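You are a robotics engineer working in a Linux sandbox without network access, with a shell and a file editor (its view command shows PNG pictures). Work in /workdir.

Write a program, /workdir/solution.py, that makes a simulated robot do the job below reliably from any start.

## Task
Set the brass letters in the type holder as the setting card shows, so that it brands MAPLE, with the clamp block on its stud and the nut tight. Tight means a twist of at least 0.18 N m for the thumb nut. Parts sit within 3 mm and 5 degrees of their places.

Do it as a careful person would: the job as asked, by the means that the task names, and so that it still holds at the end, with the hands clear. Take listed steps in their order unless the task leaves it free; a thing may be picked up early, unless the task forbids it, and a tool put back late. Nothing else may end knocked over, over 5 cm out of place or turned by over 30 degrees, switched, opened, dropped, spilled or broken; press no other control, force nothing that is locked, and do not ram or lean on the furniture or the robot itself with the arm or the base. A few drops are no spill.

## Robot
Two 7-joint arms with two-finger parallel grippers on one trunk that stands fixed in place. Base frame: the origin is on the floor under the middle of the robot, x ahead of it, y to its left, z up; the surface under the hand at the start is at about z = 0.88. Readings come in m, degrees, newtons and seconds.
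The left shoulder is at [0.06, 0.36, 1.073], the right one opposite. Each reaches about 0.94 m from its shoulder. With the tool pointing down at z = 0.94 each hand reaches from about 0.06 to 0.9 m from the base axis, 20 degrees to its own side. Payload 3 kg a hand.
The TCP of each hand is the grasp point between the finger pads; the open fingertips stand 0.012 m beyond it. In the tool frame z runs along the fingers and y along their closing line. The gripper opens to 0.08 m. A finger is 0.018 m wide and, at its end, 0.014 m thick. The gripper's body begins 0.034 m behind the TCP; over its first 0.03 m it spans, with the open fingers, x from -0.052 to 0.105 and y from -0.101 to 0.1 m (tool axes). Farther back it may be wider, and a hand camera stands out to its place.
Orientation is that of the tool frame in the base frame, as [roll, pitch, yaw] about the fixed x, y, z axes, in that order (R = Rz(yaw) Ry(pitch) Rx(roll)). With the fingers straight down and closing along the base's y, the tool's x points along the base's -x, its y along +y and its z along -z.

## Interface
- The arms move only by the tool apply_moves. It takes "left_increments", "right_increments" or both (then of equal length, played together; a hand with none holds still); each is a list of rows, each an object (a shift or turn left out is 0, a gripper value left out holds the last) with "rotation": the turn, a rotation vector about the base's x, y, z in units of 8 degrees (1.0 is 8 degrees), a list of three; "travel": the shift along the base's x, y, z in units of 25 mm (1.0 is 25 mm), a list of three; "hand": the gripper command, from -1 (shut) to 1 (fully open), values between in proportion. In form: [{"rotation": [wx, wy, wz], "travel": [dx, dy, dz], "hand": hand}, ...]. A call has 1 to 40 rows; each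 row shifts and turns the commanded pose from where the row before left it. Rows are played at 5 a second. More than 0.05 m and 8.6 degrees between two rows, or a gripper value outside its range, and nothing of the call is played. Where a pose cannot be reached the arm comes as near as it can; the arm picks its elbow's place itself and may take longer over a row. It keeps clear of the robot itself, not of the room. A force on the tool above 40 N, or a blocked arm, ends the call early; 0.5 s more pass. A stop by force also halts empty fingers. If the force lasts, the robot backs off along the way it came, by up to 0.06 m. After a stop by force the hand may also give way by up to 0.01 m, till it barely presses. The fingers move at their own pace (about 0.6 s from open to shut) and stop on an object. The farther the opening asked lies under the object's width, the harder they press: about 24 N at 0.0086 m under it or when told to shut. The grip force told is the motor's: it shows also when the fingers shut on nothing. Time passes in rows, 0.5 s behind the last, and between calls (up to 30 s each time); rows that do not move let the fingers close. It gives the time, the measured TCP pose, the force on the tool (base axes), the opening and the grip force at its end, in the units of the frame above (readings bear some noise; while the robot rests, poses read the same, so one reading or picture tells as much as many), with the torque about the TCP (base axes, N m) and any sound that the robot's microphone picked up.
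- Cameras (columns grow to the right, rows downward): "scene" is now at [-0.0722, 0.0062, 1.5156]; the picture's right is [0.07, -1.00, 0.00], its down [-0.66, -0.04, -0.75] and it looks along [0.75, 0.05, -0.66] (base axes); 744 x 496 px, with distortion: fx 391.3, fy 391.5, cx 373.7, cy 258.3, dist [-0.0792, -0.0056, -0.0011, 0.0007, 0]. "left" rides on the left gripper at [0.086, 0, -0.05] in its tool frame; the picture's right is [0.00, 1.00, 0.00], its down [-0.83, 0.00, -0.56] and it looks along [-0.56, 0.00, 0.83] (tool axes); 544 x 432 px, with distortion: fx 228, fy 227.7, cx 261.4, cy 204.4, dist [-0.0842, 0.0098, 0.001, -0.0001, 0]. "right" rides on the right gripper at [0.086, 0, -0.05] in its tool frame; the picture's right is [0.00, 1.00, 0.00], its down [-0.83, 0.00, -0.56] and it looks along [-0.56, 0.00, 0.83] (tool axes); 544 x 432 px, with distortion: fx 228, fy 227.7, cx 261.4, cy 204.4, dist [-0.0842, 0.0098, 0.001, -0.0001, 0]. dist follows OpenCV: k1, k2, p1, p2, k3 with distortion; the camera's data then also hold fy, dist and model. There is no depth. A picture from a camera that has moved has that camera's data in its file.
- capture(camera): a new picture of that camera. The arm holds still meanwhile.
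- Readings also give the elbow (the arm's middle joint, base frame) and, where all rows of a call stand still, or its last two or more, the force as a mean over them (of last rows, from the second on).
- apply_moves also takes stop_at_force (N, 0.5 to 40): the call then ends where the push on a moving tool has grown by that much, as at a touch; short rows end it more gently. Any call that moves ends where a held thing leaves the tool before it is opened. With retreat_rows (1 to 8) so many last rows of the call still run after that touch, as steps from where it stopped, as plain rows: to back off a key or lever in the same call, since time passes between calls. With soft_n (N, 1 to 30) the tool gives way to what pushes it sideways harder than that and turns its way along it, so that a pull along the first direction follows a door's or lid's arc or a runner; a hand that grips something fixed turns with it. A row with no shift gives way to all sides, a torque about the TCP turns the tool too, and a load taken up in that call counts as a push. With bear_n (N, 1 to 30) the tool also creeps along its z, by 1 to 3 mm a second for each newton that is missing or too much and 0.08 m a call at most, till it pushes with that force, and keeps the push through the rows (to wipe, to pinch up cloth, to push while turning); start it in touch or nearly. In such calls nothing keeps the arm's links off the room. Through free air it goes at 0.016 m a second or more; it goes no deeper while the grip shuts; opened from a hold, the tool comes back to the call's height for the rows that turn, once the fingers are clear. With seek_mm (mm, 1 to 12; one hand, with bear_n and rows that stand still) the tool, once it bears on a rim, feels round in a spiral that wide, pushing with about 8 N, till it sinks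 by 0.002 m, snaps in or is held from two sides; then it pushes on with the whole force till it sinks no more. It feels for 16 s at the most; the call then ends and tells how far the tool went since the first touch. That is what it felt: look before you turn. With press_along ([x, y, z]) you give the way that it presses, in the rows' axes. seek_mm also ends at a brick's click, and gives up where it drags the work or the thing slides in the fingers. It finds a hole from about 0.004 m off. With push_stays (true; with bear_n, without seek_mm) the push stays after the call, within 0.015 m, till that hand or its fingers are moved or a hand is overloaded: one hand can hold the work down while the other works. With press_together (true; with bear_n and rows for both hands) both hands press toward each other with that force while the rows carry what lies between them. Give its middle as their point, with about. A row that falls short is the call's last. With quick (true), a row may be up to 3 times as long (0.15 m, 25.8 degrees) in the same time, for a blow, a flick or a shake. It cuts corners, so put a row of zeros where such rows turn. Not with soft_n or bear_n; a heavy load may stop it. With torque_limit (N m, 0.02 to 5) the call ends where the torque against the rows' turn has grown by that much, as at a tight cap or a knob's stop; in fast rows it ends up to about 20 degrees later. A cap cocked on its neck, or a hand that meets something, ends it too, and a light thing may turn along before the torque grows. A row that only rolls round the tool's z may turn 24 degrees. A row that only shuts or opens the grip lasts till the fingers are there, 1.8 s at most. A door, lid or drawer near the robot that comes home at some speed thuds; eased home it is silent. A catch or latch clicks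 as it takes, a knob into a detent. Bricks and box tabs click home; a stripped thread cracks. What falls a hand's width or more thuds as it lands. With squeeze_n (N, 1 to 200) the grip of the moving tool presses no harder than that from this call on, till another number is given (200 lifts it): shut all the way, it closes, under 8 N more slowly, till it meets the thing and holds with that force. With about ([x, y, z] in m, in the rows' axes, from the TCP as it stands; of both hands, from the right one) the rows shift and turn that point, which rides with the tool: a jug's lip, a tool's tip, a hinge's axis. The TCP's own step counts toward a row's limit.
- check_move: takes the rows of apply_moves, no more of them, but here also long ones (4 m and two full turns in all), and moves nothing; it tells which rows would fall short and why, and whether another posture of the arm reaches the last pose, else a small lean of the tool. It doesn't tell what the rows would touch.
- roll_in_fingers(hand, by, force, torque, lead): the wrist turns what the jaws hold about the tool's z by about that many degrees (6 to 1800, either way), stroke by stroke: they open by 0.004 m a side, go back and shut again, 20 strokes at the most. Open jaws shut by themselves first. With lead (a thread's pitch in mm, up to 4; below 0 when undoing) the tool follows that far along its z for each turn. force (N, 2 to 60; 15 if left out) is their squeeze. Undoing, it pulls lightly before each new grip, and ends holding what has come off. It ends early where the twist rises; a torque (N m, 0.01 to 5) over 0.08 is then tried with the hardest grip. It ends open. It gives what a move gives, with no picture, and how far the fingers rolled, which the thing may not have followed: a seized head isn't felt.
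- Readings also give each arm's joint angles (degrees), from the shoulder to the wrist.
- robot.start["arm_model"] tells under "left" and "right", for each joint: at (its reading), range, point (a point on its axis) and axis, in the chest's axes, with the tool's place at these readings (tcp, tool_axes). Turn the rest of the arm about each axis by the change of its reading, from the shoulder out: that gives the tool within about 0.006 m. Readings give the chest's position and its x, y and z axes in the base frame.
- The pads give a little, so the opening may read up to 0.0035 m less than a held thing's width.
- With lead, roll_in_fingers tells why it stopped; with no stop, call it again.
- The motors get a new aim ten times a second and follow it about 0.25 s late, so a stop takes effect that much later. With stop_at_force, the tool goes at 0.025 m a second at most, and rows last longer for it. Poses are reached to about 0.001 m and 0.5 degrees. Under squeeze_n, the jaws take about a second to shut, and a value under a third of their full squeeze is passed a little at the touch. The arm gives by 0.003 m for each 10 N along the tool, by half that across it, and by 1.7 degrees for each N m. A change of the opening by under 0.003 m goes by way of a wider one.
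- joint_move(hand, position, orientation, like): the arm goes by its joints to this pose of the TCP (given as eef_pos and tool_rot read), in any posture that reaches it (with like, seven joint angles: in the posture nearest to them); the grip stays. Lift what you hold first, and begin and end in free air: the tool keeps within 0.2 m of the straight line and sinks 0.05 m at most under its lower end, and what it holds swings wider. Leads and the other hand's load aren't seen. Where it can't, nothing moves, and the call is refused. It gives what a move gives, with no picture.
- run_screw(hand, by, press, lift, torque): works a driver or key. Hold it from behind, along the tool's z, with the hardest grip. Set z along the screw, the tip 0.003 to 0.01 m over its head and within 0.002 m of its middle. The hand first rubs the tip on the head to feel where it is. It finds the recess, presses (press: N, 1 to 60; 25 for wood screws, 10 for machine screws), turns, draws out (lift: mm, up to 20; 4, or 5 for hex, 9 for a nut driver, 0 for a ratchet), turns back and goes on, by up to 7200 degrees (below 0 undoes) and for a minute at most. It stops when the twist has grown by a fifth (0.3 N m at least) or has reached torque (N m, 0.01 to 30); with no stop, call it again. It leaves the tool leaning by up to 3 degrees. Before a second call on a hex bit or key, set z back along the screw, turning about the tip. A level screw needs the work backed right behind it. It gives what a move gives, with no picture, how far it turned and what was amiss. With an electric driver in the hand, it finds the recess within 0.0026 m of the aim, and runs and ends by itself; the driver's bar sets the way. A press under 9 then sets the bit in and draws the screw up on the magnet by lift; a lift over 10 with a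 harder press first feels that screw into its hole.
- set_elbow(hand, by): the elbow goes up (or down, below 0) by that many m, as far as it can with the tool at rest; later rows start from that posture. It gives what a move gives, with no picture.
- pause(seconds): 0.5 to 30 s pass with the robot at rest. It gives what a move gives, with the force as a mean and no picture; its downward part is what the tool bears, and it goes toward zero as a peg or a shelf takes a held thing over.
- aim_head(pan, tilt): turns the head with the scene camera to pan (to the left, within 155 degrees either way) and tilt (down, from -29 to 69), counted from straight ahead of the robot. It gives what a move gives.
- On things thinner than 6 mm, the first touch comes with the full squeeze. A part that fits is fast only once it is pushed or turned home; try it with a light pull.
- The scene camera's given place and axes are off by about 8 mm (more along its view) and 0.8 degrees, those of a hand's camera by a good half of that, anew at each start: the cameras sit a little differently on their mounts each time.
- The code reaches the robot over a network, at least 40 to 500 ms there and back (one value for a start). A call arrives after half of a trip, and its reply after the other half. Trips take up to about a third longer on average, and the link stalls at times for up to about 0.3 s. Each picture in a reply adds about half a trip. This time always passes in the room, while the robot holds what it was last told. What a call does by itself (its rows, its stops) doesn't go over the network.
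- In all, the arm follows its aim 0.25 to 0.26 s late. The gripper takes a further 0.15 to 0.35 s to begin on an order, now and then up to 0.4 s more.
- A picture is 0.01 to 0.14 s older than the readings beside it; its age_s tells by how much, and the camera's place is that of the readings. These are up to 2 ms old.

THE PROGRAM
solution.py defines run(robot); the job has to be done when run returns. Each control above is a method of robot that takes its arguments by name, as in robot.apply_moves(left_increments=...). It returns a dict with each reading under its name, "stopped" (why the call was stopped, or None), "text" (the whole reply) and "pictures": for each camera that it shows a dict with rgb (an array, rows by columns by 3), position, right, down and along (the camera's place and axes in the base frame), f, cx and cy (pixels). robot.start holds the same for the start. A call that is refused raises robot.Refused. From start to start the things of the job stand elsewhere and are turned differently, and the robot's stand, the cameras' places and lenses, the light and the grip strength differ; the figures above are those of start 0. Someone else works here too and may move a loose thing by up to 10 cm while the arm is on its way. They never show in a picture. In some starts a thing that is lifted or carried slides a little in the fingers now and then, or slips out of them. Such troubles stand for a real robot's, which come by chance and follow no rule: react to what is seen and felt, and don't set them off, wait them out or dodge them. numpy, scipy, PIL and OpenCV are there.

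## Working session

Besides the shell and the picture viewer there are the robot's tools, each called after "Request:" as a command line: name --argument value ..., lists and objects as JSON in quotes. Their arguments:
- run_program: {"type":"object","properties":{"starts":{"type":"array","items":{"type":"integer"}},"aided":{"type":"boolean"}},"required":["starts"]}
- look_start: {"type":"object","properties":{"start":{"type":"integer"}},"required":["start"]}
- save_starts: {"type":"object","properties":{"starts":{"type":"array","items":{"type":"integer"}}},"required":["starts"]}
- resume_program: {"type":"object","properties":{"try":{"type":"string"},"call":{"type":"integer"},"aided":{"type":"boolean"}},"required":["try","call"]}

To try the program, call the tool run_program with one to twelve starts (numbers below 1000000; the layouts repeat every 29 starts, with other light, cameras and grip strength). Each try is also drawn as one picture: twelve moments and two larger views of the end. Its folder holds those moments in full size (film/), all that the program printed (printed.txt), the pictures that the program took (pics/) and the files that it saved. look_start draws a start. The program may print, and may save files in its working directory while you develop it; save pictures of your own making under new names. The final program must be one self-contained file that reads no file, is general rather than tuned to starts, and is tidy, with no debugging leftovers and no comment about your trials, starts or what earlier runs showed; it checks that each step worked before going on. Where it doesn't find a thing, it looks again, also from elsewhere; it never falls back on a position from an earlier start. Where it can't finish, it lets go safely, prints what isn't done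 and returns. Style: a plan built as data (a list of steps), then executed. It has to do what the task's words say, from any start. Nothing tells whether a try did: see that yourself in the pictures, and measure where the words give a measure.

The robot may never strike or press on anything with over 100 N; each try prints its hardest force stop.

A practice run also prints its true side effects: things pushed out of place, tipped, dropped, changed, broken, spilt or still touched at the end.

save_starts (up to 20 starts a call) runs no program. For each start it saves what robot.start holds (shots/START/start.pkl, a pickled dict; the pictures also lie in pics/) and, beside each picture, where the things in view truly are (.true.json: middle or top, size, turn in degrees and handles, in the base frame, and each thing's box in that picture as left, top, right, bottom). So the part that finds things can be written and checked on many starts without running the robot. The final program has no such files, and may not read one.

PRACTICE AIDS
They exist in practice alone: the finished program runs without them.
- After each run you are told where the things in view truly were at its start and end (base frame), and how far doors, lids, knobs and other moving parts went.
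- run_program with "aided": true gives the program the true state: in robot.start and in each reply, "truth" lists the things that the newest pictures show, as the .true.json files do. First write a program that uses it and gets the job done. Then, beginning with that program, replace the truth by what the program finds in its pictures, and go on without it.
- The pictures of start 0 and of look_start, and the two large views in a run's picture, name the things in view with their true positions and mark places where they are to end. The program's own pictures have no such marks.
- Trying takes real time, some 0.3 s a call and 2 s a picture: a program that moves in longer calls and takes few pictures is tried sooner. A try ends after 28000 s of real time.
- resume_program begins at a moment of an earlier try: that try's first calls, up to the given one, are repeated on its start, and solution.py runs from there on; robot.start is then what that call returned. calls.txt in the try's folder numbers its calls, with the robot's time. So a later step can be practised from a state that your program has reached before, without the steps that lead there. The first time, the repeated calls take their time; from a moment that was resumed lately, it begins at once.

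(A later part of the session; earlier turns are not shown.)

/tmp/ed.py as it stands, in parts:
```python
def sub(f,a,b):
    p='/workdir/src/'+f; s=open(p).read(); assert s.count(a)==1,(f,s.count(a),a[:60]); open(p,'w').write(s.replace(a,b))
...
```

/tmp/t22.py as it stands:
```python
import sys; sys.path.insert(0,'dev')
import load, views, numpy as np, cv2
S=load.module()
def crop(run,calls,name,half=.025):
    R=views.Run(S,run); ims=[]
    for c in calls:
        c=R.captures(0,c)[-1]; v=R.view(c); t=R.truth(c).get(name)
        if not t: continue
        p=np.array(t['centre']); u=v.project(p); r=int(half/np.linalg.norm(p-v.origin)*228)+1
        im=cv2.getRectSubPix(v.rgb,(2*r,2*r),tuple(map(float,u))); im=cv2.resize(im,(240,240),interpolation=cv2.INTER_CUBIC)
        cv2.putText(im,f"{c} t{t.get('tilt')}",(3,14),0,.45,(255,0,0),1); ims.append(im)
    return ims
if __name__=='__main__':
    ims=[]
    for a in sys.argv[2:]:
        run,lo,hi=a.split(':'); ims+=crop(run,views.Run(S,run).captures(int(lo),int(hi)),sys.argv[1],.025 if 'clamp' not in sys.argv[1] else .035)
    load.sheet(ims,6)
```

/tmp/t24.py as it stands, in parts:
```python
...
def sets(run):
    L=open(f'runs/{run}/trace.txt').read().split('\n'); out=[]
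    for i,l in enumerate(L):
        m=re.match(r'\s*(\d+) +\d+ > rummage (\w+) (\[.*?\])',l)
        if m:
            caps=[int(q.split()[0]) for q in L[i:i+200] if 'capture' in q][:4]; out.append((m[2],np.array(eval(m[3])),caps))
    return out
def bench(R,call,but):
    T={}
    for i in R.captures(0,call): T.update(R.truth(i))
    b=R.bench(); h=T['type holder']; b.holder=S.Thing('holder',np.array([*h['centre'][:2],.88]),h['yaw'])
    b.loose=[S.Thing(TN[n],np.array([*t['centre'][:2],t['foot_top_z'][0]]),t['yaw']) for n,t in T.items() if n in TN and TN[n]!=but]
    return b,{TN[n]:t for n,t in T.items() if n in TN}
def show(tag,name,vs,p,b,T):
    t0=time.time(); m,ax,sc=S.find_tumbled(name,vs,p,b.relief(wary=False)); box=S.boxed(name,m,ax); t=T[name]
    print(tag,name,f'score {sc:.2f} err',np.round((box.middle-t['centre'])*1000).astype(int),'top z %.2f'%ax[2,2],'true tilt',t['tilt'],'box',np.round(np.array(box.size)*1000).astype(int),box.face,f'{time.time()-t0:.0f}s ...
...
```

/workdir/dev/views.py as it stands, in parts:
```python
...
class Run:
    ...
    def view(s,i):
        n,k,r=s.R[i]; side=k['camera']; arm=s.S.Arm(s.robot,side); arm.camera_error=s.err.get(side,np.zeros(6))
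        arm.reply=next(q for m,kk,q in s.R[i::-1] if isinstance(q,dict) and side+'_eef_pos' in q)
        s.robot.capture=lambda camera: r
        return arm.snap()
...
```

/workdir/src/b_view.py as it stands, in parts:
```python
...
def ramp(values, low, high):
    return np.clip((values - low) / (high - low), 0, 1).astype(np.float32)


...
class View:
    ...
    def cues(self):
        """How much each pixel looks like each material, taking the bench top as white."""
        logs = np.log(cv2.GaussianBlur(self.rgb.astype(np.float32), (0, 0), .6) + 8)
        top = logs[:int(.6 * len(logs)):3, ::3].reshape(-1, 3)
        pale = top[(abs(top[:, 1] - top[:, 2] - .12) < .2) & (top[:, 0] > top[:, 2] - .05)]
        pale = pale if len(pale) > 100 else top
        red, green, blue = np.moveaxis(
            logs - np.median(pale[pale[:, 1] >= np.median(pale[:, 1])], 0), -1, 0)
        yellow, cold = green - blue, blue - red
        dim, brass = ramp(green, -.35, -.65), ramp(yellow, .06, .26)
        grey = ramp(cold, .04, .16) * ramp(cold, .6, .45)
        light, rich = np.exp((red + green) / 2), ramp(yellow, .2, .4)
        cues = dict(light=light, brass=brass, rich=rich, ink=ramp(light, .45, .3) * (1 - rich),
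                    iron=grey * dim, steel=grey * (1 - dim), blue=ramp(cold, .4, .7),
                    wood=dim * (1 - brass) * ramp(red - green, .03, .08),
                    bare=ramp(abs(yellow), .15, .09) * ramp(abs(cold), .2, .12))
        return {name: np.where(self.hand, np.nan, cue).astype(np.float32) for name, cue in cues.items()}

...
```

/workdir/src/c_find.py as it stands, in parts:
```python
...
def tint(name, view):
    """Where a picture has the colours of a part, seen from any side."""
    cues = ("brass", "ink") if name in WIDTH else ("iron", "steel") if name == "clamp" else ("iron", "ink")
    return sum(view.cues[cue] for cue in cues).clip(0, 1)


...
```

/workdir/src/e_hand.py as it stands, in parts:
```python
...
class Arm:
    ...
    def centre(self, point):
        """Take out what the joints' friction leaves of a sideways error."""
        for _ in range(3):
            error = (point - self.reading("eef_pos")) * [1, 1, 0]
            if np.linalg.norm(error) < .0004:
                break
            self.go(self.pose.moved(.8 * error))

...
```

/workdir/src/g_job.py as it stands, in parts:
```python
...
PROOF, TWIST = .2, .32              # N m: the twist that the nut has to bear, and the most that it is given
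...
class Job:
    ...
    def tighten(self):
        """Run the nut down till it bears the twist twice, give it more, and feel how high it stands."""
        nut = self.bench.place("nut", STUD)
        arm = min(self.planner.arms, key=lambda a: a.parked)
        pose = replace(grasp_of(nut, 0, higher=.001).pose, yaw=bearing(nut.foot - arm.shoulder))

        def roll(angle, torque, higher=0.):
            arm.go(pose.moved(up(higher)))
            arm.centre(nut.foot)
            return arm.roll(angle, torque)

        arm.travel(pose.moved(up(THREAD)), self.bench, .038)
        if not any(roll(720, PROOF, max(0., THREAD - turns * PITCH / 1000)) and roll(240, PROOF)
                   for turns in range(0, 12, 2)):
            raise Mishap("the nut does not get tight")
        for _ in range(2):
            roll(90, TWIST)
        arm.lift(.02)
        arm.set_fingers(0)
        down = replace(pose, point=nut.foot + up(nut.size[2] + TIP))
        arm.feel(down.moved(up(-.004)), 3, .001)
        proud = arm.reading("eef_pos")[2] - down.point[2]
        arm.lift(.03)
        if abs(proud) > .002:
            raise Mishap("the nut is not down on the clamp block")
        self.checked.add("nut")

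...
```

```bash
cd /workdir; python /tmp/t22.py 'clamp block' 019_start0:75:103 019_start1:80:108 019_start3:53:81; export OMP_NUM_THREADS=1 OPENBLAS_NUM_THREADS=1; cat > /tmp/t27.py <<'EOF'
import sys; sys.path.insert(0,'/tmp')
from t24 import *
for run in sys.argv[1:]:
    R=views.Run(S,run)
    for name,p,caps in [s for s in sets(run) if s[0]=='clamp'][:1]:
        b,T=bench(R,caps[-1],name); show(f'{run}:{caps}',name,[R.view(c) for c in caps],p,b,T)
EOF
python /tmp/t27.py 019_start{0,1,3,7} & python /tmp/t27.py 019_start{12,13,16,19}; wait
```

```text
019_start12:[88, 92, 96, 100] clamp score 0.81 err [1 0 0] top z -1.00 true tilt 0 box [23 47 15] False 10s
019_start0:[88, 92, 96, 100] clamp score 0.34 err [-35  36  10] top z -0.31 true tilt 83 box [26 23 49] True 11s
019_start13:[67, 71, 75, 79] clamp score 0.75 err [0 0 0] top z 0.99 true tilt 0 box [24 47 16] False 10s
019_start1:[92, 96, 100, 104] clamp score 0.58 err [-1  0  0] top z -0.03 true tilt 90 box [13 47 23] True 10s
019_start16:[91, 95, 100, 104] clamp score 0.68 err [ 0  0 -1] top z -1.00 true tilt 180 box [22 47 13] False 11s
019_start3:[66, 70, 74, 78] clamp score 0.39 err [-28  16  11] top z 0.35 true tilt 59 box [28 23 49] True 13s
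019_start19:[87, 91, 95, 99] clamp score 0.83 err [ 1  1 -1] top z -1.00 true tilt 180 box [22 47 13] False 10s
019_start7:[67, 71, 75, 79] clamp score 0.74 err [0 0 1] top z -1.00 true tilt 4 box [23 47 15] False 8s
```

View /workdir/v/a.png

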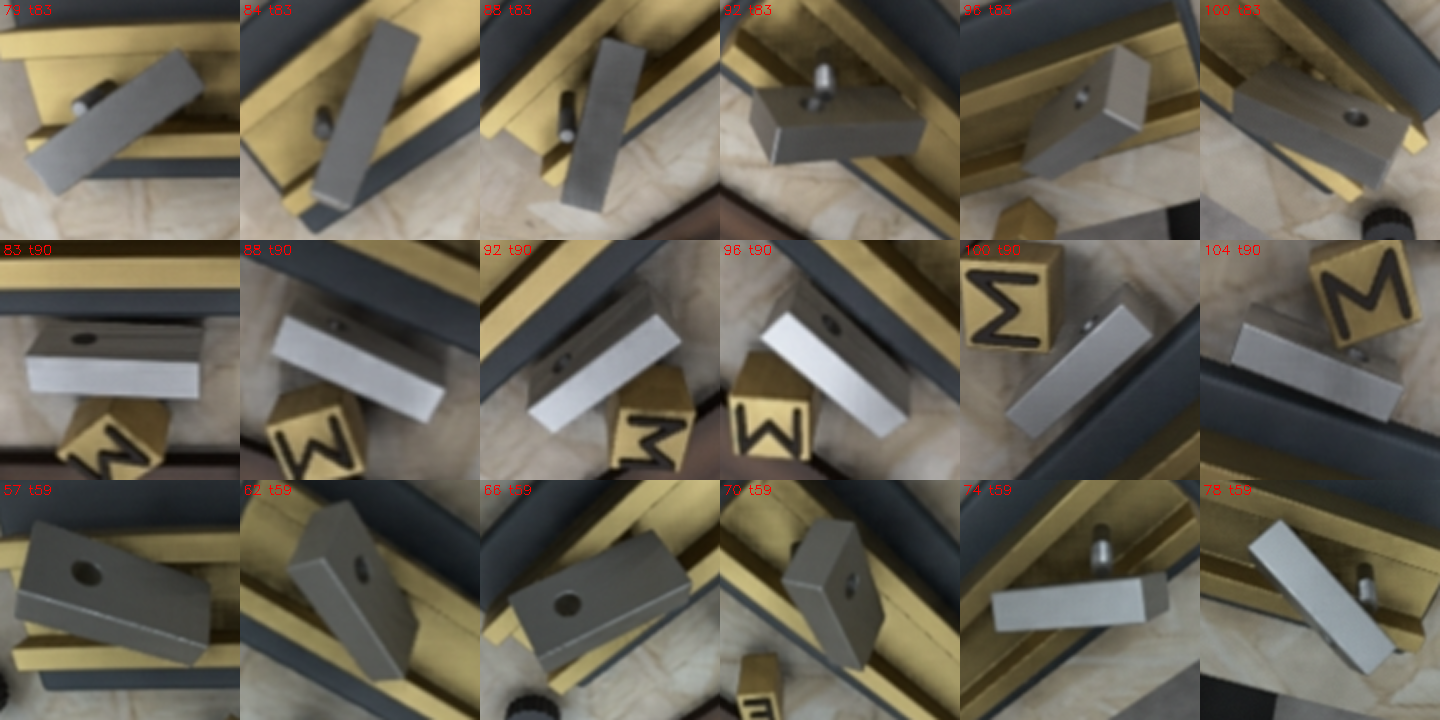

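```bash
cd /workdir; cat > /tmp/e10.py <<'EOF'
import sys; sys.path.insert(0,'/tmp')
from ed import sub, cut
sub('c_find.py','''("iron", "steel") if name == "clamp" else ("iron", "ink")''','''("steel", "dull") if name == "clamp" else ("iron", "ink")''')
sub('b_view.py','''                    wood=dim''','''                    dull=ramp(green, -.15, -.4) * ramp(yellow, .35, .15) * ramp(cold, .6, .45),
                    wood=dim''')
sub('g_job.py','''        for _ in range(2):
            roll(90, TWIST)''','''        for _ in range(3):
            roll(120, TWIST)''')
EOF
python /tmp/e10.py; export OMP_NUM_THREADS=1 OPENBLAS_NUM_THREADS=1;  sed -i 's/for n in {name,.nut.,.clamp.}/for n in ["clamp"]/' /tmp/t24.py; python /tmp/t27.py 019_start{0,1,3,7,12,13,16,19} > /tmp/pos.txt & python /tmp/t24.py neg 015_start{6,7,14,10,16} | cut -c1-60; wait; cat /tmp/pos.txt
```

```text
NEG 015_start6:121 clamp score 0.56 err [-60 163  19] top z 
NEG 015_start7:233 clamp score 0.54 err [ 45 127  24] top z 
NEG 015_start7:480 clamp score 0.51 err [-20 129  17] top z 
NEG 015_start7:691 clamp score 0.51 err [ 0  0 11] top z 1.0
NEG 015_start14:97 clamp score 0.49 err [-67 263   6] top z 
NEG 015_start14:127 clamp score 0.53 err [-68 275   4] top z
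NEG 015_start14:251 clamp score 0.53 err [112 252  23] top z
NEG 015_start10:328 clamp score 0.51 err [109 119  23] top z
NEG 015_start16:340 clamp score 0.51 err [189 247   9] top z
019_start0:[88, 92, 96, 100] clamp score 0.80 err [ 0 -1  0] top z 0.10 true tilt 83 box [52 16 41] True 11s
019_start1:[92, 96, 100, 104] clamp score 0.76 err [ 0  0 -2] top z 0.01 true tilt 90 box [12 47 23] True 9s
019_start3:[66, 70, 74, 78] clamp score 0.82 err [0 0 1] top z 0.53 true tilt 59 box [22 52 38] False 13s
019_start7:[67, 71, 75, 79] clamp score 0.81 err [0 0 0] top z -1.00 true tilt 4 box [23 47 14] False 14s
019_start12:[88, 92, 96, 100] clamp score 0.83 err [1 0 0] top z -1.00 true tilt 0 box [22 47 14] False 14s
019_start13:[67, 71, 75, 79] clamp score 0.80 err [0 0 0] top z 0.99 true tilt 0 box [23 47 15] False 13s
019_start16:[91, 95, 100, 104] clamp score 0.72 err [ 0  0 -1] top z -1.00 true tilt 180 box [22 47 13] False 13s
019_start19:[87, 91, 95, 99] clamp score 0.83 err [ 1  1 -1] top z 1.00 true tilt 180 box [22 47 13] False 12s
```

```bash
cd /workdir; ls; cat mk.sh; cat dev/wrap.py; wc -l src/*; cat src/a_head.py
```

```text
crop.py
dev
mk.sh
mont.py
pics
runs
shots
solution.py
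src
start0
summ.py
tile.py
tr.sh
v
#!/bin/sh
cd /workdir; cat src/*.py > solution.py; [ "$1" = final ] || cat dev/wrap.py >> solution.py; python -c "import ast;ast.parse(open('solution.py').read())"; wc -l solution.py


# ================= practice wrapper (not part of the final program)
import pickle as _pk, time as _tm, traceback as _tb
_run = run
class _Rec:
    def __init__(s, r):
        s.r = r; s.Refused = r.Refused; s.start = {k: v for k, v in r.start.items() if k != 'truth'}
        s.f = open('rec.pkl', 'wb'); _pk.dump(r.start, s.f); s.t = open('trace.txt', 'w'); s.clock = 0; s.n = 0; s.truth = {}; s.see(r.start)
        s.first = dict(s.truth)
    def see(s, reply):
        for t in reply.get('truth') or []: s.truth[t['name']] = t
    def log(s, *a): print(f'{s.n:3d} {s.clock:4.0f}', *a, file=s.t, flush=True)
    def __getattr__(s, name):
        def call(**kw):
            s.n += 1
            try: reply = getattr(s.r, name)(**kw)
            except s.Refused as e:
                _pk.dump((name, kw, str(e)), s.f); s.log(name, 'REFUSED', e); raise
            _pk.dump((name, kw, reply), s.f); s.f.flush(); s.clock = reply.get('clock', s.clock); s.see(reply)
            h = kw.get('hand') or kw.get('camera') or ('left' if 'left_increments' in kw else 'right')
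            o = {k: v for k, v in kw.items() if 'increments' not in k and k not in ('hand', 'camera')}
            if name == 'check_move': s.log('   check', h, reply['text'][:150].replace('\n', ' '))
            elif name == 'capture': s.log('   capture', h)
            else:
                extra = [l for l in reply['text'].split('\n') if l.startswith(('fingers rolled', 'the ' + h, 'sound', 'heard'))]
                s.log('   ', name[:5], h[0], len(kw.get(h + '_increments', [])), o or '', reply[h + '_eef_pos'], reply[h + '_tool_rot'], 'F', reply[h + '_contact_force'], 'M', reply[h + '_moment'][2],
                      'w', reply[h + '_gripper_width'], reply[h + '_grasp_force'], (reply['stopped'] or '')[:90], reply.get('sound') or '', *extra)
            return {k: v for k, v in reply.items() if k != 'truth'}
        return call
def _short(a):
    if isinstance(a, Thing): return f'{a.name}{np.round(a.foot, 4).tolist()} {a.yaw:.1f} s{a.score:.2f}/{a.sight:.2f}' + (f' {np.round(np.array(a.size)*1000,1)} face={a.face}' if a.name in ('block', 'stray') else '')
    if isinstance(a, Pose): return f'P{np.round(a.point, 4).tolist()} {a.yaw:.0f} {a.tilt:.0f}'
    if isinstance(a, Move): return f'<{a.arm.side} {_short(a.grasp.thing)} {_short(a.grasp.pose)} o{a.grasp.opening:.3f} -> {_short(a.place)} c{a.cost:.1f} {"shift" if a.result else "seat"}>'
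    if isinstance(a, np.ndarray): return str(np.round(a, 4).tolist())
    if isinstance(a, (list, tuple)): return '[' + ', '.join(map(_short, a)) + ']'
    if isinstance(a, (Arm, View)): return getattr(a, 'side', 'view')
    if isinstance(a, float): return f'{a:.4f}'
    return str(a)[:60]
def _trace(rec, cls, names):
    for name in names.split():
        if hasattr(cls, name):
            def f(self, *a, _g=getattr(cls, name), _n=name, **k):
                rec.log('>', _n, *map(_short, a)); rec.owner = self if cls is Job else getattr(rec, 'owner', None)
                try: r = _g(self, *a, **k)
                except Mishap as e: rec.log('!', _n, e); raise
                if _n == 'take_in': r2 = self.bench.loose
                elif _n == 'follow_holder': r2 = self.holder
                elif _n == 'check_row': r2 = [f'{n}{(x-HOME[n])*1000:.1f}' for n, x in self.bench.seated.items()]
                elif _n == 'map_fixtures': r2 = [self.holder] + self.fixtures
                elif _n == 'calibrate': r2 = a[0].camera_error
                else: r2 = r
                if r2 is not None: rec.log('<', _n, _short(r2))
                return r
            setattr(cls, name, f)
def run(robot):
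    rec = _Rec(robot); t0 = _tm.process_time()
    _trace(rec, Job, 'calibrate take_in examine rummage locate choose confirm put_down bring_over in_hand check_row recover look_at_holder')
    _trace(rec, Bench, 'follow_holder map_fixtures')
    _snap = Arm.snap
    def snap(arm, *a, **k):
        v = _snap(arm, *a, **k)
        if arm.load and rec.truth:
            pose, _ = arm.measured(); pose.yaw = arm.measured()[0].yaw; t = arm.load.thing
            exp = pose.to_base(arm.load.pose.to_own(t.to_base(up(t.size[2] / 2 + .001 * (t.name in WIDTH)))))
            tt = min(rec.truth.values(), key=lambda q: np.linalg.norm(np.array(q['centre']) - exp))
            d = pose.to_own(np.array(tt['centre'])) - pose.to_own(exp)
            rec.log('HELD', t.name, np.round(d * 1000, 1), 'tilt', tt.get('tilt'))
            if np.linalg.norm(d) > .002 or tt.get('tilt', 0) > 3: print('held', rec.n, t.name, np.round(d * 1000, 1), 'tilt', tt.get('tilt'))
        return v
    Arm.snap = snap
    _roll = Arm.roll; rec.nuts = []
    def roll(arm, *a):
        r = _roll(arm, *a); n = arm.reply['fingers rolled']
        if rec.truth and (r or a[0] < 360): _snap(arm); rec.nuts.append(f"{n:.0f}{'!' * r}{rec.truth['thumb nut']['yaw'] - rec.truth['type holder']['yaw']:.0f}")
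        return r
    Arm.roll = roll
    try: _run(rec)
    except Exception: print(_tb.format_exc()[-900:])
    if rec.truth:
        print('nut yaw', [r for r in rec.nuts][-5:])
        h = rec.truth['type holder']; H = Thing('holder', np.array([*h['centre'][:2], TABLE]), h['yaw']); out = []
        for n in HOME:
            t = rec.truth.get({'clamp': 'clamp block', 'nut': 'thumb nut'}.get(n, f'letter {n.lower()} type'))
            if t: out.append(f"{n}{np.round((H.to_own([*t['centre'][:2], t['foot_top_z'][0]]) - [HOME[n], 0, RAIL if n == 'nut' else FLOOR]) * 1000).astype(int).tolist()}".replace(' ', ''))
        print('last seen', *out)
    print(f'calls {rec.n} clock {rec.clock:.0f} cpu {_tm.process_time()-t0:.0f}')

# ---- drop injection
import os as _os
_DROPS, _SEED = ['nut', 'clamp'], 2
_run2 = run
def run(robot):
    seed = int(abs(robot.start['left_eef_pos'][0] * 1e4 + robot.start['right_eef_pos'][1] * 1e5)) + _SEED
    rng = np.random.default_rng(seed)
    todo = set(rng.choice(list(HOME), _DROPS, replace=False)) if isinstance(_DROPS, int) else set(_DROPS); state = dict(on=False)
    _go, _bring = Arm.go, Job.bring_over
    def bring(job, *a):
        state['on'] = True
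        try: return _bring(job, *a)
        finally: state['on'] = False
    def go(arm, *poses, **k):
        if state['on'] and arm.load and len(poses) > 1 and arm.load.thing.name in todo:
            todo.discard(arm.load.thing.name)
            keep = [p for p in poses if span(p.point, poses[-1].point) > rng.uniform(0, .06)] or poses[:1]
            _go(arm, *keep, **k); print('DROP', arm.load.thing.name, arm.robot.n, round(span(keep[-1].point, poses[-1].point), 3))
            arm.play([dict(hand=(arm.width + .006) / WIDE * 2 - 1), {}, {}]); arm.play([dict(hand=-1), {}, {}])
            arm.origin = arm.pose.point
            raise Mishap('dropped')
        return _go(arm, *poses, **k)
    Arm.go, Job.bring_over = go, bring
    _run2(robot)
  138 src/a_head.py
  122 src/b_view.py
  394 src/c_find.py
  188 src/d_bench.py
  280 src/e_hand.py
  208 src/f_grasp.py
  489 src/g_job.py
 1819 total
"""Set the brass letters in the type holder to brand MAPLE, clamp them and tighten the thumb nut.

Lengths are in metres and angles in degrees.  Every thing has its own frame, with the origin in
the middle of its foot.  The holder's x runs from the closed end of its channel to the stud.
"""
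from collections import Counter
from dataclasses import dataclass, replace
from functools import cached_property, lru_cache, partial
from itertools import chain, combinations, dropwhile, islice, product, takewhile

import cv2
import numpy as np
from scipy.optimize import least_squares, minimize
from scipy.spatial.transform import Rotation

# ---------------------------------------------------------------- the things

WORD = "MAPLE"
ROW = WORD[::-1]                    # a brand prints mirrored: the last letter goes in first
TABLE = 0.88

WIDTH = dict(A=.020, E=.016, H=.019, L=.015, M=.023, P=.017, S=.018)
DEPTH, BODY, RELIEF = .022, .025, .002
STROKES = dict(                     # the mirrored faces, as polylines in a box from -1 to 1
    A=[[(-1, -1), (0, 1), (1, -1)], [(-.65, -.3), (.65, -.3)]],
    E=[[(-1, 1), (1, 1), (1, -1), (-1, -1)], [(1, 0), (-.65, 0)]],
    H=[[(-1, 1), (-1, -1)], [(1, 1), (1, -1)], [(-1, 0), (1, 0)]],
    L=[[(1, 1), (1, -1), (-1, -1)]],
    M=[[(-1, -1), (-1, 1), (0, -.3), (1, 1), (1, -1)]],
    P=[[(1, -1), (1, 1), (-.4, 1), (-1, .65), (-1, .2), (-.4, -.1), (1, -.1)]],
    S=[[(-1, .7), (-.5, 1), (.5, 1), (1, .7), (1, .3), (-1, -.3), (-1, -.7), (-.5, -1), (.5, -1),
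        (1, -.7)]])

BASE, FLOOR, RAIL = .012, .022, .034            # heights of the holder's parts
WALL, STUD, STUD_TOP = -.0725, .0535, .046      # the channel's closed end and the stud
CLAMP_HOLE = .0095                              # along the clamp block's x
COLLAR = (.009, .004)                           # the radius and the height of the collar under the nut
PITCH = 0.8                                     # of the stud's thread, in mm
SIZE = dict(holder=(.170, .072, BASE), board=(.330, .050, .008), card=(.150, .087, .002),
            vice=(.170, .130, .022), scale=(.170, .220, .020),
            clamp=(.047, .022, .012), nut=(.026, .026, .014),
            **{letter: (width, DEPTH, BODY) for letter, width in WIDTH.items()})
HOME = dict({letter: WALL + sum(map(WIDTH.get, ROW[:index])) + WIDTH[letter] / 2
             for index, letter in enumerate(ROW)}, clamp=STUD - CLAMP_HOLE, nut=STUD)      # along the holder's x
CHANNEL = (-.080, .080, -.019, .019, BASE, RAIL)
SOLIDS = dict(                                  # boxes (x0, x1, y0, y1, z0, z1) beside the main one
    holder=[(-.080, .080, -.019, -.0115, BASE, RAIL), (-.080, .080, .0115, .019, BASE, RAIL),
            (-.080, WALL, -.019, .019, BASE, RAIL), (-.080, .080, -.019, .019, BASE, FLOOR),
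            (STUD - .0025, STUD + .0025, -.0025, .0025, FLOOR, STUD_TOP)],
    card=[(-.076, .076, y, .040, 0, y + .062) for y in (-.046, -.032, -.018, -.004, .010, .024)],
    vice=[(-.042, .040, -.125, .068, 0, .080), (-.079, .076, -.105, -.022, .05, .127),
          (-.100, .100, -.145, -.120, .03, .060)])


class Mishap(Exception):
    """Something went otherwise than meant; the step is tried again from a new look."""


def heading(angle):
    return np.array([np.cos(np.radians(angle)), np.sin(np.radians(angle)), 0.])


def bearing(vector):
    return np.degrees(np.arctan2(vector[1], vector[0]))


def wrap(angle, period=360):
    return (angle + period / 2) % period - period / 2


def span(a, b):
    """The distance between two points, seen from above."""
    return float(np.hypot(a[0] - b[0], a[1] - b[1]))


def up(height):
    return np.array([0., 0., height])


def corners(box):
    return np.array(list(product(box[0:2], box[2:4], box[4:6])), float)


@dataclass(eq=False)
class Thing:
    """A thing on the bench.  A letter whose face is not turned up is named "block"; the box round
    a part that has fallen awry is named "stray"."""
    name: str
    foot: np.ndarray
    yaw: float
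    size: tuple = None
    pitch: float = 0.               # about its own y, as it may hang in the fingers
    score: float = 0.
    sight: float = 1.               # how far and how much aslant it was seen: small is good
    face: bool = False              # a block's side at its x is the one to be turned up

    def __post_init__(self):
        self.size = SIZE[self.name] if self.size is None else self.size

    @property
    def axes(self):
        c, s, _ = heading(self.yaw)
        cp, sp, _ = heading(self.pitch)
        return np.array([[c * cp, -s, c * sp], [s * cp, c, s * sp], [-sp, 0, cp]])

    @property
    def middle(self):
        return self.to_base(up(self.size[2] / 2))

    def to_base(self, points):
        return np.asarray(points, float) @ self.axes.T + self.foot

    def to_own(self, points):
        return (np.asarray(points, float) - self.foot) @ self.axes

    def shifted(self, dx, dy, dyaw=0.):
        return replace(self, foot=self.to_base([dx, dy, 0]), yaw=self.yaw + dyaw)

    def body(self):
        """The corners of the main body, in its own frame."""
        x, y, z = self.size
        if self.name == "nut":
            return np.array([heading(a) * x / 2 + up(h) for a in range(0, 360, 20) for h in (0, z)])
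        return corners((-x / 2, x / 2, -y / 2, y / 2, 0, z))

    def solids(self):
        """Convex parts, as corners in the base frame, that together hold the whole thing."""
        parts = [self.body()] + [corners(box) for box in SOLIDS.get(self.name, [])]
        if self.name in WIDTH:
            parts[0] = parts[0] * [1, 1, 1 + RELIEF / BODY]
        if self.face:
            parts[0][parts[0][:, 0] > 0, 0] += RELIEF
        return [self.to_base(part) for part in parts]


def solids_of(things):
    return [solid for thing in things for solid in thing.solids()]
```

```bash
cd /workdir; cat src/g_job.py
```

```text
# ---------------------------------------------------------------- the job

HEAD_AIMS = ((0, 45), (30, 45), (-30, 45), (0, 60), (60, 45), (-60, 45))
SEARCH = [(x, y) for y in (.05, .15, -.03) for x in (0, .17, -.17)] + [(.3, .08), (-.3, .08), (.1, .25), (-.1, .25)]
PROOF, TWIST = .2, .32              # N m: the twist that the nut has to bear, and the most that it is given
THREAD = .0048                      # how far the nut runs down once it is started


class Job:
    """The steps of the work, and what they have found and done so far."""

    def __init__(self, robot):
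        self.robot = robot
        self.arms = left, right = [Arm(robot, "left"), Arm(robot, "right")]
        left.other, right.other = right, left
        self.bench = self.planner = None
        self.leads = {}             # for each part, the places where it was last seen or may have fallen
        self.doubted = set()        # the parts that may lie otherwise than they seem
        self.wanted = None
        self.checked = set()        # the parts that were seen or felt to sit right

    # Looking.

    def look(self, point, yaws=None, ahead=.035, height=.15, arms=None):
        """A picture of a point from the handiest of these yaws; None where no arm gets there."""
        relief, options = self.bench.relief(), []
        for arm, tilt in product(arms or [arm for arm in self.arms if arm.load] or self.planner.arms, (0, -15, -30)):
            outward = bearing(point - arm.shoulder)
            for rank, yaw in enumerate(yaws or (outward, outward - arm.sign * 60)):
                pose = arm.wound(viewpoint(point, yaw, ahead, height, tilt))
                pose = pose.at_least(pose.point[2] + relief.rise(pose.to_base(arm.shape()), .008) + .012)
                if arm.strain(pose) < 1:
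                    options.append((2 * arm.strain(pose) ** 2 + .3 * rank + arm.parked - tilt / 50, arm, pose))
        for _, arm, pose in sorted(options, key=lambda option: option[0])[:4]:
            if arm.reaches([pose]):
                arm.travel(pose, self.bench)
                return arm.snap()
        return None

    def take_in(self, view):
        if view:
            self.bench.update(view)
            self.leads.update({thing.name: [thing.foot] for thing in self.bench.loose})

    def holder_from_head(self):
        for pan, tilt in HEAD_AIMS:
            view = View(self.robot.capture(camera="scene")["pictures"]["scene"])
            holder = find_holder([view], np.array([.55, 0, 0]), .75)
            if holder:
                return holder
            self.robot.aim_head(pan=pan, tilt=tilt)
        raise Mishap("the type holder is not to be seen")

    def calibrate(self, arm):
        """Views round the holder, from which the arm's camera is put right; none if it is out of reach."""
        holder, views = self.bench.holder, []
        near, side = (holder.to_base([-arm.sign * x, y, 0]) for x, y in ((.04, 0), (.1, .04)))
        outward = bearing(near - arm.shoulder)
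        arm.camera_error = np.zeros(6)
        for point, yaws, ahead, height in ((side, [holder.yaw + 90, outward], .07, .27),
                                           (near, [outward + arm.sign * 70], .035, .17),
                                           (near, [holder.yaw + 90, outward], .1, .2),
                                           (near, [outward - arm.sign * 80], .035, .17)):
            views.append(self.look(point, yaws, ahead, height, [arm]))
            if not views[-1]:
                return []
        arm.camera_error = camera_error(views)
        for view in views:
            view.correct(arm.camera_error)
        return views

    def survey(self):
        """Find the holder, what stands round it, and the loose parts."""
        for arm in self.arms:
            arm.park()
        self.bench = Bench(self.holder_from_head())
        views = {arm: self.calibrate(arm) for arm in self.arms}
        arms, views = [arm for arm in views if views[arm]], sum(views.values(), [])
        holder = arms and find_holder(views, self.bench.holder.foot, .15)
        if not holder:
            raise Mishap("the hands' cameras do not find the type holder")
        self.bench = Bench(stud_ahead(holder, views))
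        self.bench.map_fixtures(views)
        for view in views:
            self.take_in(view)
        self.planner = Planner(self.bench, arms)

    def look_at_holder(self, x):
        """Look across the channel at that x, and bring the holder's pose up to date."""
        for height in (.16, .24):
            holder = self.bench.holder
            view = self.look(holder.to_base([x, 0, 0]), [holder.yaw + 90, holder.yaw - 90], .03, height)
            if view and self.bench.follow_holder(view, ends=True):
                return view
        for y in (0, .08):
            view = self.look(holder.to_base([0, y, 0]), None, .07, .27)
            found = view and find_holder([view], holder.foot, .15)
            if found:
                self.bench.holder = found.shifted(0, 0, 180 * (abs(wrap(found.yaw - holder.yaw)) > 90))
                break
        raise Mishap("the type holder is not where it was")

    def circle(self, point, yaw, ahead, height):
        """Views of a point from four sides, as far as the arms get there."""
        views = (self.look(point, [yaw + turn + aside for aside in (0, 25, -25)], ahead, height)
                 for turn in (0, 90, 180, 270))
        return [view for view in views if view]

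    def examine(self, block):
        """Look at a block from above and from all round; gives it with its true size and its face,
        or None if it is no lying letter."""
        bench = self.bench
        above = self.look(block.foot)
        self.take_in(above)
        block = next((t for t in bench.loose if span(t.foot, block.foot) < .014 and t.name == "block"), None)
        if not block or not above:
            return None
        views = self.circle(block.foot, block.yaw, .075, .125) + [above]
        letter = max((t for view in views for t in read_faces(view, block.foot, .009)),
                     key=lambda t: t.score, default=None)
        bench.forget(block)
        if letter and letter.score > .85:
            bench.loose.append(letter)
            return None
        block = fit_block(block.foot, views, bench.brass())
        bench.loose.append(turned_to_face(block, views) if block.score > BLOCK_SURE else block)
        return bench.loose[-1] if block.score > BLOCK_SURE else None

    def rummage(self, name, point):
        """Look from all round for a part near a point; gives it as a stray unless it lies as it was thought to."""
        bench = self.bench
        views = self.circle(point, bench.holder.yaw + 45, .07, .15)
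        unsure = [t for t in bench.loose if t.name in (name, "block") and span(t.foot, point) < .08]
        if len(views) > 1:
            *pose, score = find_tumbled(name, views, point, bench.relief(*unsure, wary=False))
            if score > STRAY_SURE:
                stray = boxed(name, *pose)
                for thing in unsure:
                    same = np.linalg.norm(thing.middle - stray.middle) < .004 and not stray.face
                    if same and (thing.name == name or thing.face):
                        return thing
                    if thing.name == name or span(thing.foot, stray.foot) < .03:
                        bench.loose.remove(thing)
                return stray
        for view in views:
            self.take_in(view)
        return None

    def search(self, name):
        """Look for a part, first where it was last; after each look, yields what may be that part or None."""
        leads, examined = self.leads.get(name, []), []

        def blocks(points, radius):
            def rank(block):
                return min(span(block.foot, point) for point in points) + block.sight / 10 - block.face / 50

            for block in sorted((t for t in self.bench.loose if t.name == "block" and name in WIDTH), key=rank):
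                if rank(block) < radius and block.face:
                    yield block
                elif rank(block) < radius and all(span(block.foot, foot) > .014 for foot in examined):
                    examined.append(block.foot)
                    yield self.examine(block)

        for point in leads:
            yield self.take_in(self.look(point, height=.19))
        for point in leads:
            yield from blocks([point], .1)
            yield self.rummage(name, point)
        for x, y in SEARCH:
            yield from blocks([self.bench.holder.foot], 1)
            yield self.take_in(self.look(self.bench.holder.to_base([x, y, 0]), height=.19))
        for foot in examined:
            yield self.rummage(name, foot)

    def locate(self, name):
        """The loose part of that name, or a block or a stray that may be it."""
        for thing in chain([None], self.search(name)):
            if thing := self.bench.named(name) or thing:
                return name in self.doubted and thing.name != "stray" and self.rummage(name, thing.foot) or thing
        raise Mishap(f"the {name} is not to be found")

    # Handling.

    def choose(self, thing, target, detour):
        """The move that seats a part or stands it up or, where that is awkward, brings it to a better spot."""
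        bench, planner = self.bench, self.planner
        for wary in (True, False):
            relief = bench.relief(thing, wary=wary)
            if thing.name in HOME:
                move = planner.seating(thing, target, relief)
            else:
                move = thing.face and planner.flipping(thing, relief)
            if not move or move.grasp.cost > detour + 1:
                shift = planner.shifting(thing, relief)
                if shift and (not move or shift.grasp.cost + detour < move.grasp.cost):
                    move = shift
            if move:
                return move
        others = [t for t in bench.loose if t is not thing and (t.name in HOME or t.name == "block")]
        others.sort(key=lambda t: span(t.foot, thing.foot))
        kept_free = Thing("room", thing.foot, 0, (.2, .2, .0012))
        for count in range(1, len(others) + 1):
            if planner.takes(shifting_grasps(thing), bench.relief(thing, *others[:count], wary=False)):
                for other in others[count - 1::-1]:
                    if move := planner.shifting(other, bench.relief(other, wary=False, more=[kept_free])):
                        return move
                break
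        raise Mishap(f"no hand can get at the {thing.name}")

    def confirm(self, thing, view):
        """A part as it is seen from just over it."""
        bench = self.bench
        if thing.name == "block":
            fit = fit_outline(thing, [view], bench.brass(), (4, 2))
            if fit.score > .4 and span(fit.foot, thing.foot) < .004:
                return thing
            bench.forget(thing)
            self.take_in(view)
        else:
            self.take_in(view)
            seen = bench.named(thing.name)
            if not seen or seen is thing:
                rival = any(span(t.foot, thing.foot) < .008 and t.name not in (thing.name, "block") for t in bench.loose)
                seen = not rival and refit(thing, view, bench.grey() * (thing.name not in WIDTH))
                bench.forget(thing)
                bench.loose += [seen] * bool(seen)
            if seen and thing.name == "nut":
                seen.yaw = thing.yaw
            if seen and span(seen.foot, thing.foot) < .008 and abs(wrap(seen.yaw - thing.yaw)) < 12:
                return seen
        raise Mishap(f"the {thing.name} is not where it was")

    def pick(self, move):
        bench, arm, grasp = self.bench, move.arm, move.grasp
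        self.planner.failed.append(grasp.pose)
        self.doubted.add(self.wanted)
        arm.travel(grasp.pose.moved(up(HOVER)), bench, grasp.opening)
        thing = grasp.thing if grasp.thing.name == "stray" else self.confirm(grasp.thing, arm.snap())
        grasp = replace(grasp, thing=thing, pose=grasp.pose.carried(grasp.thing, thing))
        if bench.relief(thing, wary=False).rise(grasp.pose.to_base(hand_skin(round(grasp.opening - .002, 3))), 0) > .001:
            raise Mishap(f"there is no room for the fingers at the {thing.name}")
        clear = bench.relief(wary=False, more=[thing]).rise(grasp.pose.to_base(hand_skin(0)), .003)
        arm.go(grasp.pose.moved(up(min(HOVER, clear + .004))))
        arm.centre(grasp.pose.point)
        if arm.feel(replace(arm.pose, point=np.r_[arm.pose.point[:2], grasp.pose.point[2]]), 4, .003) > .003:
            bench.forget(thing)
            raise Mishap(f"the fingers met something on their way down to the {thing.name}")
        arm.set_fingers(0)
        bench.forget(thing)
        if not grasp.fits(arm.width):
            raise Mishap(f"the fingers did not get hold of the {thing.name}")
        self.planner.failed.pop()
        if thing.name != "stray":
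            self.doubted.remove(self.wanted)
        arm.load = grasp.centred(arm.reading("eef_pos"))
        arm.lift(.03)

    def release(self, arm):
        opening, arm.load = arm.load.opening, None
        arm.set_fingers(opening)
        arm.lift(.03)

    def put_down(self, move):
        arm = move.arm
        arm.travel(move.place.moved(up(.03)), self.bench)
        arm.go(move.place.moved(up(.01)), step=.01)
        arm.feel(move.place.moved(up(-.003)), 3, .0015)
        self.release(arm)
        self.bench.loose += [replace(move.result, face=False)] * (move.result.name != "stray")
        self.take_in(self.look(move.result.foot))
        if not any(t.name in WIDTH and span(t.foot, move.result.foot) < .02 for t in self.bench.loose):
            self.leads[move.result.name if move.result.name in HOME else self.wanted] = [move.result.foot]

    def fetch(self, name):
        """Get a part into a hand so that it can be seated, standing it up or moving it first if need be."""
        self.wanted = name
        for moves in range(8):
            move = self.choose(self.locate(name), self.bench.place(name, HOME[name]), 2.5 + 2 * moves)
            self.pick(move)
            if not move.result:
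                return move
            self.put_down(move)
        raise Mishap(f"the {name} does not get ready to be set")

    def bring_over(self, move, x, height):
        """Carry the held part to a height over its place at that x; gives the tool's pose with it seated."""
        bench, arm, thing = self.bench, move.arm, move.arm.load.thing
        arm.travel(move.place.moved(up(height + .025)), bench)
        if not bench.follow_holder(arm.snap(), ends=False):
            raise Mishap("the type holder is not where it was")
        target = bench.place(thing.name, x)
        if thing.name == "nut":
            target.yaw = thing.yaw + move.place.yaw - arm.load.pose.yaw
        place = arm.wound(arm.load.pose.carried(thing, target))
        arm.go(place.moved(up(height)), step=.01)
        arm.centre(place.point)
        return place

    def lower(self, arm, z, slack, force, radius):
        """Let the held part down to the tool's level z, feeling round where it bears on a rim."""
        for ways in ((), (0,), (radius,), (radius,)):
            for way in ways:
                arm.press(force, way)
            if arm.pose.point[2] > z + .002:
                arm.feel(arm.pose.moved(up(z - arm.pose.point[2])), 4)
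            if arm.reading("eef_pos")[2] < z + slack:
                return
        raise Mishap(f"the {arm.load.thing.name} does not go in")

    def unseat(self, name, seen):
        """Count a part as loose again, as it was seen or with its place as a lead."""
        self.leads[name] = [self.bench.place(name, self.bench.seated.pop(name)).foot]
        self.bench.loose += [seen] * bool(seen)
        self.checked.discard(name)
        self.doubted.add(name)
        raise Mishap(f"the {name} does not sit right")

    def check_row(self):
        """Read the letters in the holder; one that was read before may be hidden now."""
        bench = self.bench
        row = {name: x for name, x in bench.seated.items() if name in ROW}
        view = self.look_at_holder(np.mean([0, *row.values()]))
        for name, x in row.items():
            seen = refit(bench.place(name, x), view)
            if seen and bench.at_home(seen, .0022):
                bench.seated[name] = bench.holder.to_own(seen.foot)[0]
                self.checked.add(name)
            elif seen or name not in self.checked:
                self.unseat(name, seen)

    def set_letter(self, name):
        move = self.fetch(name)
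        arm = move.arm
        place = self.bring_over(move, HOME[name] + RUN_IN, RAIL - FLOOR + .004)
        self.lower(arm, place.point[2] - .001, .006, 8, 4)
        arm.lift(.0005)
        along = self.bench.holder.axes[:, 0]
        for force in (3.5, 5, 7):
            to_go = (arm.pose.point - place.point) @ along + RUN_IN + .002
            if arm.feel(arm.pose.moved(-to_go * along), force, .0006) < .0023:
                break
        self.release(arm)
        self.bench.seated[name] = HOME[name]

    def set_clamp(self):
        move = self.fetch("clamp")
        place = self.bring_over(move, HOME["clamp"], BODY + RELIEF + .003)
        self.lower(move.arm, place.point[2] + .007, .003, 6, 4)
        self.release(move.arm)
        self.bench.seated["clamp"] = HOME["clamp"]

    def check_clamp(self):
        bench = self.bench
        for x in (HOME["clamp"], HOME["clamp"] - .025):
            view = self.look_at_holder(x)
            row = solids_of(bench.place(name, bench.seated[name]) for name in ROW)
            clamp = fit_outline(bench.place("clamp", HOME["clamp"]), [view], row, (4, 2))
            if clamp.score > .3 and bench.at_home(clamp, .003):
                return self.checked.add("clamp")
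        self.unseat("clamp", None)

    def set_nut(self):
        """Give the nut a first turn on the stud, and pull lightly to see that it has taken the thread."""
        move = self.fetch("nut")
        arm, load = move.arm, move.arm.load
        place = self.bring_over(move, STUD, STUD_TOP - RAIL + .005)
        self.lower(arm, place.point[2] + .001, .008, 5, 3)
        if arm.reading("eef_pos")[2] < place.point[2] + .0025:
            self.let_go(arm)
            move = self.choose(replace(self.locate("nut"), name="stray", face=True), None, 99)
            self.pick(move)
            self.put_down(move)
            raise Mishap("the nut was upside down")
        self.bench.seated["nut"] = STUD
        arm.roll(360, PROOF)
        arm.set_fingers(0)
        if not load.fits(arm.width):
            self.unseat("nut", None)
        if not arm.feel(arm.pose.moved(up(.008)), 2.5, .001) and load.fits(arm.width):
            arm.load = load
            self.unseat("nut", None)
        arm.set_fingers(load.opening)
        arm.lift(.03)

    def tighten(self):
        """Run the nut down till it bears the twist twice, give it more, and feel how high it stands."""
        nut = self.bench.place("nut", STUD)
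        arm = min(self.planner.arms, key=lambda a: a.parked)
        pose = replace(grasp_of(nut, 0, higher=.001).pose, yaw=bearing(nut.foot - arm.shoulder))

        def roll(angle, torque, higher=0.):
            arm.go(pose.moved(up(higher)))
            arm.centre(nut.foot)
            return arm.roll(angle, torque)

        arm.travel(pose.moved(up(THREAD)), self.bench, .038)
        if not any(roll(720, PROOF, max(0., THREAD - turns * PITCH / 1000)) and roll(240, PROOF)
                   for turns in range(0, 12, 2)):
            raise Mishap("the nut does not get tight")
        for _ in range(3):
            roll(120, TWIST)
        arm.lift(.02)
        arm.set_fingers(0)
        down = replace(pose, point=nut.foot + up(nut.size[2] + TIP))
        arm.feel(down.moved(up(-.004)), 3, .001)
        proud = arm.reading("eef_pos")[2] - down.point[2]
        arm.lift(.03)
        if abs(proud) > .002:
            raise Mishap("the nut is not down on the clamp block")
        self.checked.add("nut")

    def let_go(self, arm):
        """Put down what a hand still holds, or note where it may have fallen; then rise."""
        load = arm.load
        if load and load.fits(arm.width):
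            arm.lift(.03)
            relief = self.bench.relief()
            move = self.planner.first_reached(self.planner.setting_down(arm, load, load.pose.tilt, relief))
            self.put_down(move or Move(arm, load, load.pose, 0, load.thing))
        elif load:
            way = np.linspace(arm.pose.point, arm.origin, 1 + round(span(arm.pose.point, arm.origin) / .1))
            self.leads[load.thing.name if load.thing.name in HOME else self.wanted] = list(way)
            self.doubted.add(self.wanted)
            arm.load = None
        elif not arm.parked and arm.pose.point[2] < TABLE + .07:
            arm.set_fingers(min(WIDE, arm.width + .008))
            arm.lift(.03)

    def recover(self):
        """Free the hands after a hitch, and see where the holder stands."""
        for arm in self.arms:
            self.let_go(arm)
        if self.planner:
            self.look_at_holder(0)

    def withdraw(self):
        for arm in self.arms:
            arm.park()


# ---------------------------------------------------------------- the plan

@dataclass(frozen=True)
class Step:
    aim: str
    do: callable
    done: callable
    tries: int = 6


def seated(name):
    return lambda job: name in job.bench.seated


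def checked(name):
    return lambda job: name in job.checked


PLAN = [Step("find the holder and the parts", Job.survey, lambda job: job.planner, 3),
        *(step for letter in ROW for step in (
            Step(f"set the letter {letter}", partial(Job.set_letter, name=letter), seated(letter)),
            Step(f"check the letter {letter}", Job.check_row, checked(letter)))),
        Step("put the clamp block on its stud", Job.set_clamp, seated("clamp")),
        Step("check the clamp block", Job.check_clamp, checked("clamp")),
        Step("start the nut on the stud", Job.set_nut, seated("nut")),
        Step("tighten the nut", Job.tighten, checked("nut"), 4)]


def attempt(robot, action, *arguments):
    """Whether an action went through; says what stood in its way if not."""
    try:
        action(*arguments)
    except (Mishap, robot.Refused) as trouble:
        print(f"Hitch: {trouble}.")
        return False
    return True


def run(robot):
    job, tries = Job(robot), Counter()
    while steps := list(dropwhile(lambda step: step.done(job), PLAN)):
        tries[steps[0]] += 1
        if tries[steps[0]] > steps[0].tries:
            break
        if not attempt(robot, steps[0].do, job):
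            any(attempt(robot, job.recover) for _ in range(3))
    attempt(robot, job.withdraw)
    print("Not done: " + "; ".join(step.aim for step in steps) + "." if steps else "Done.")
```

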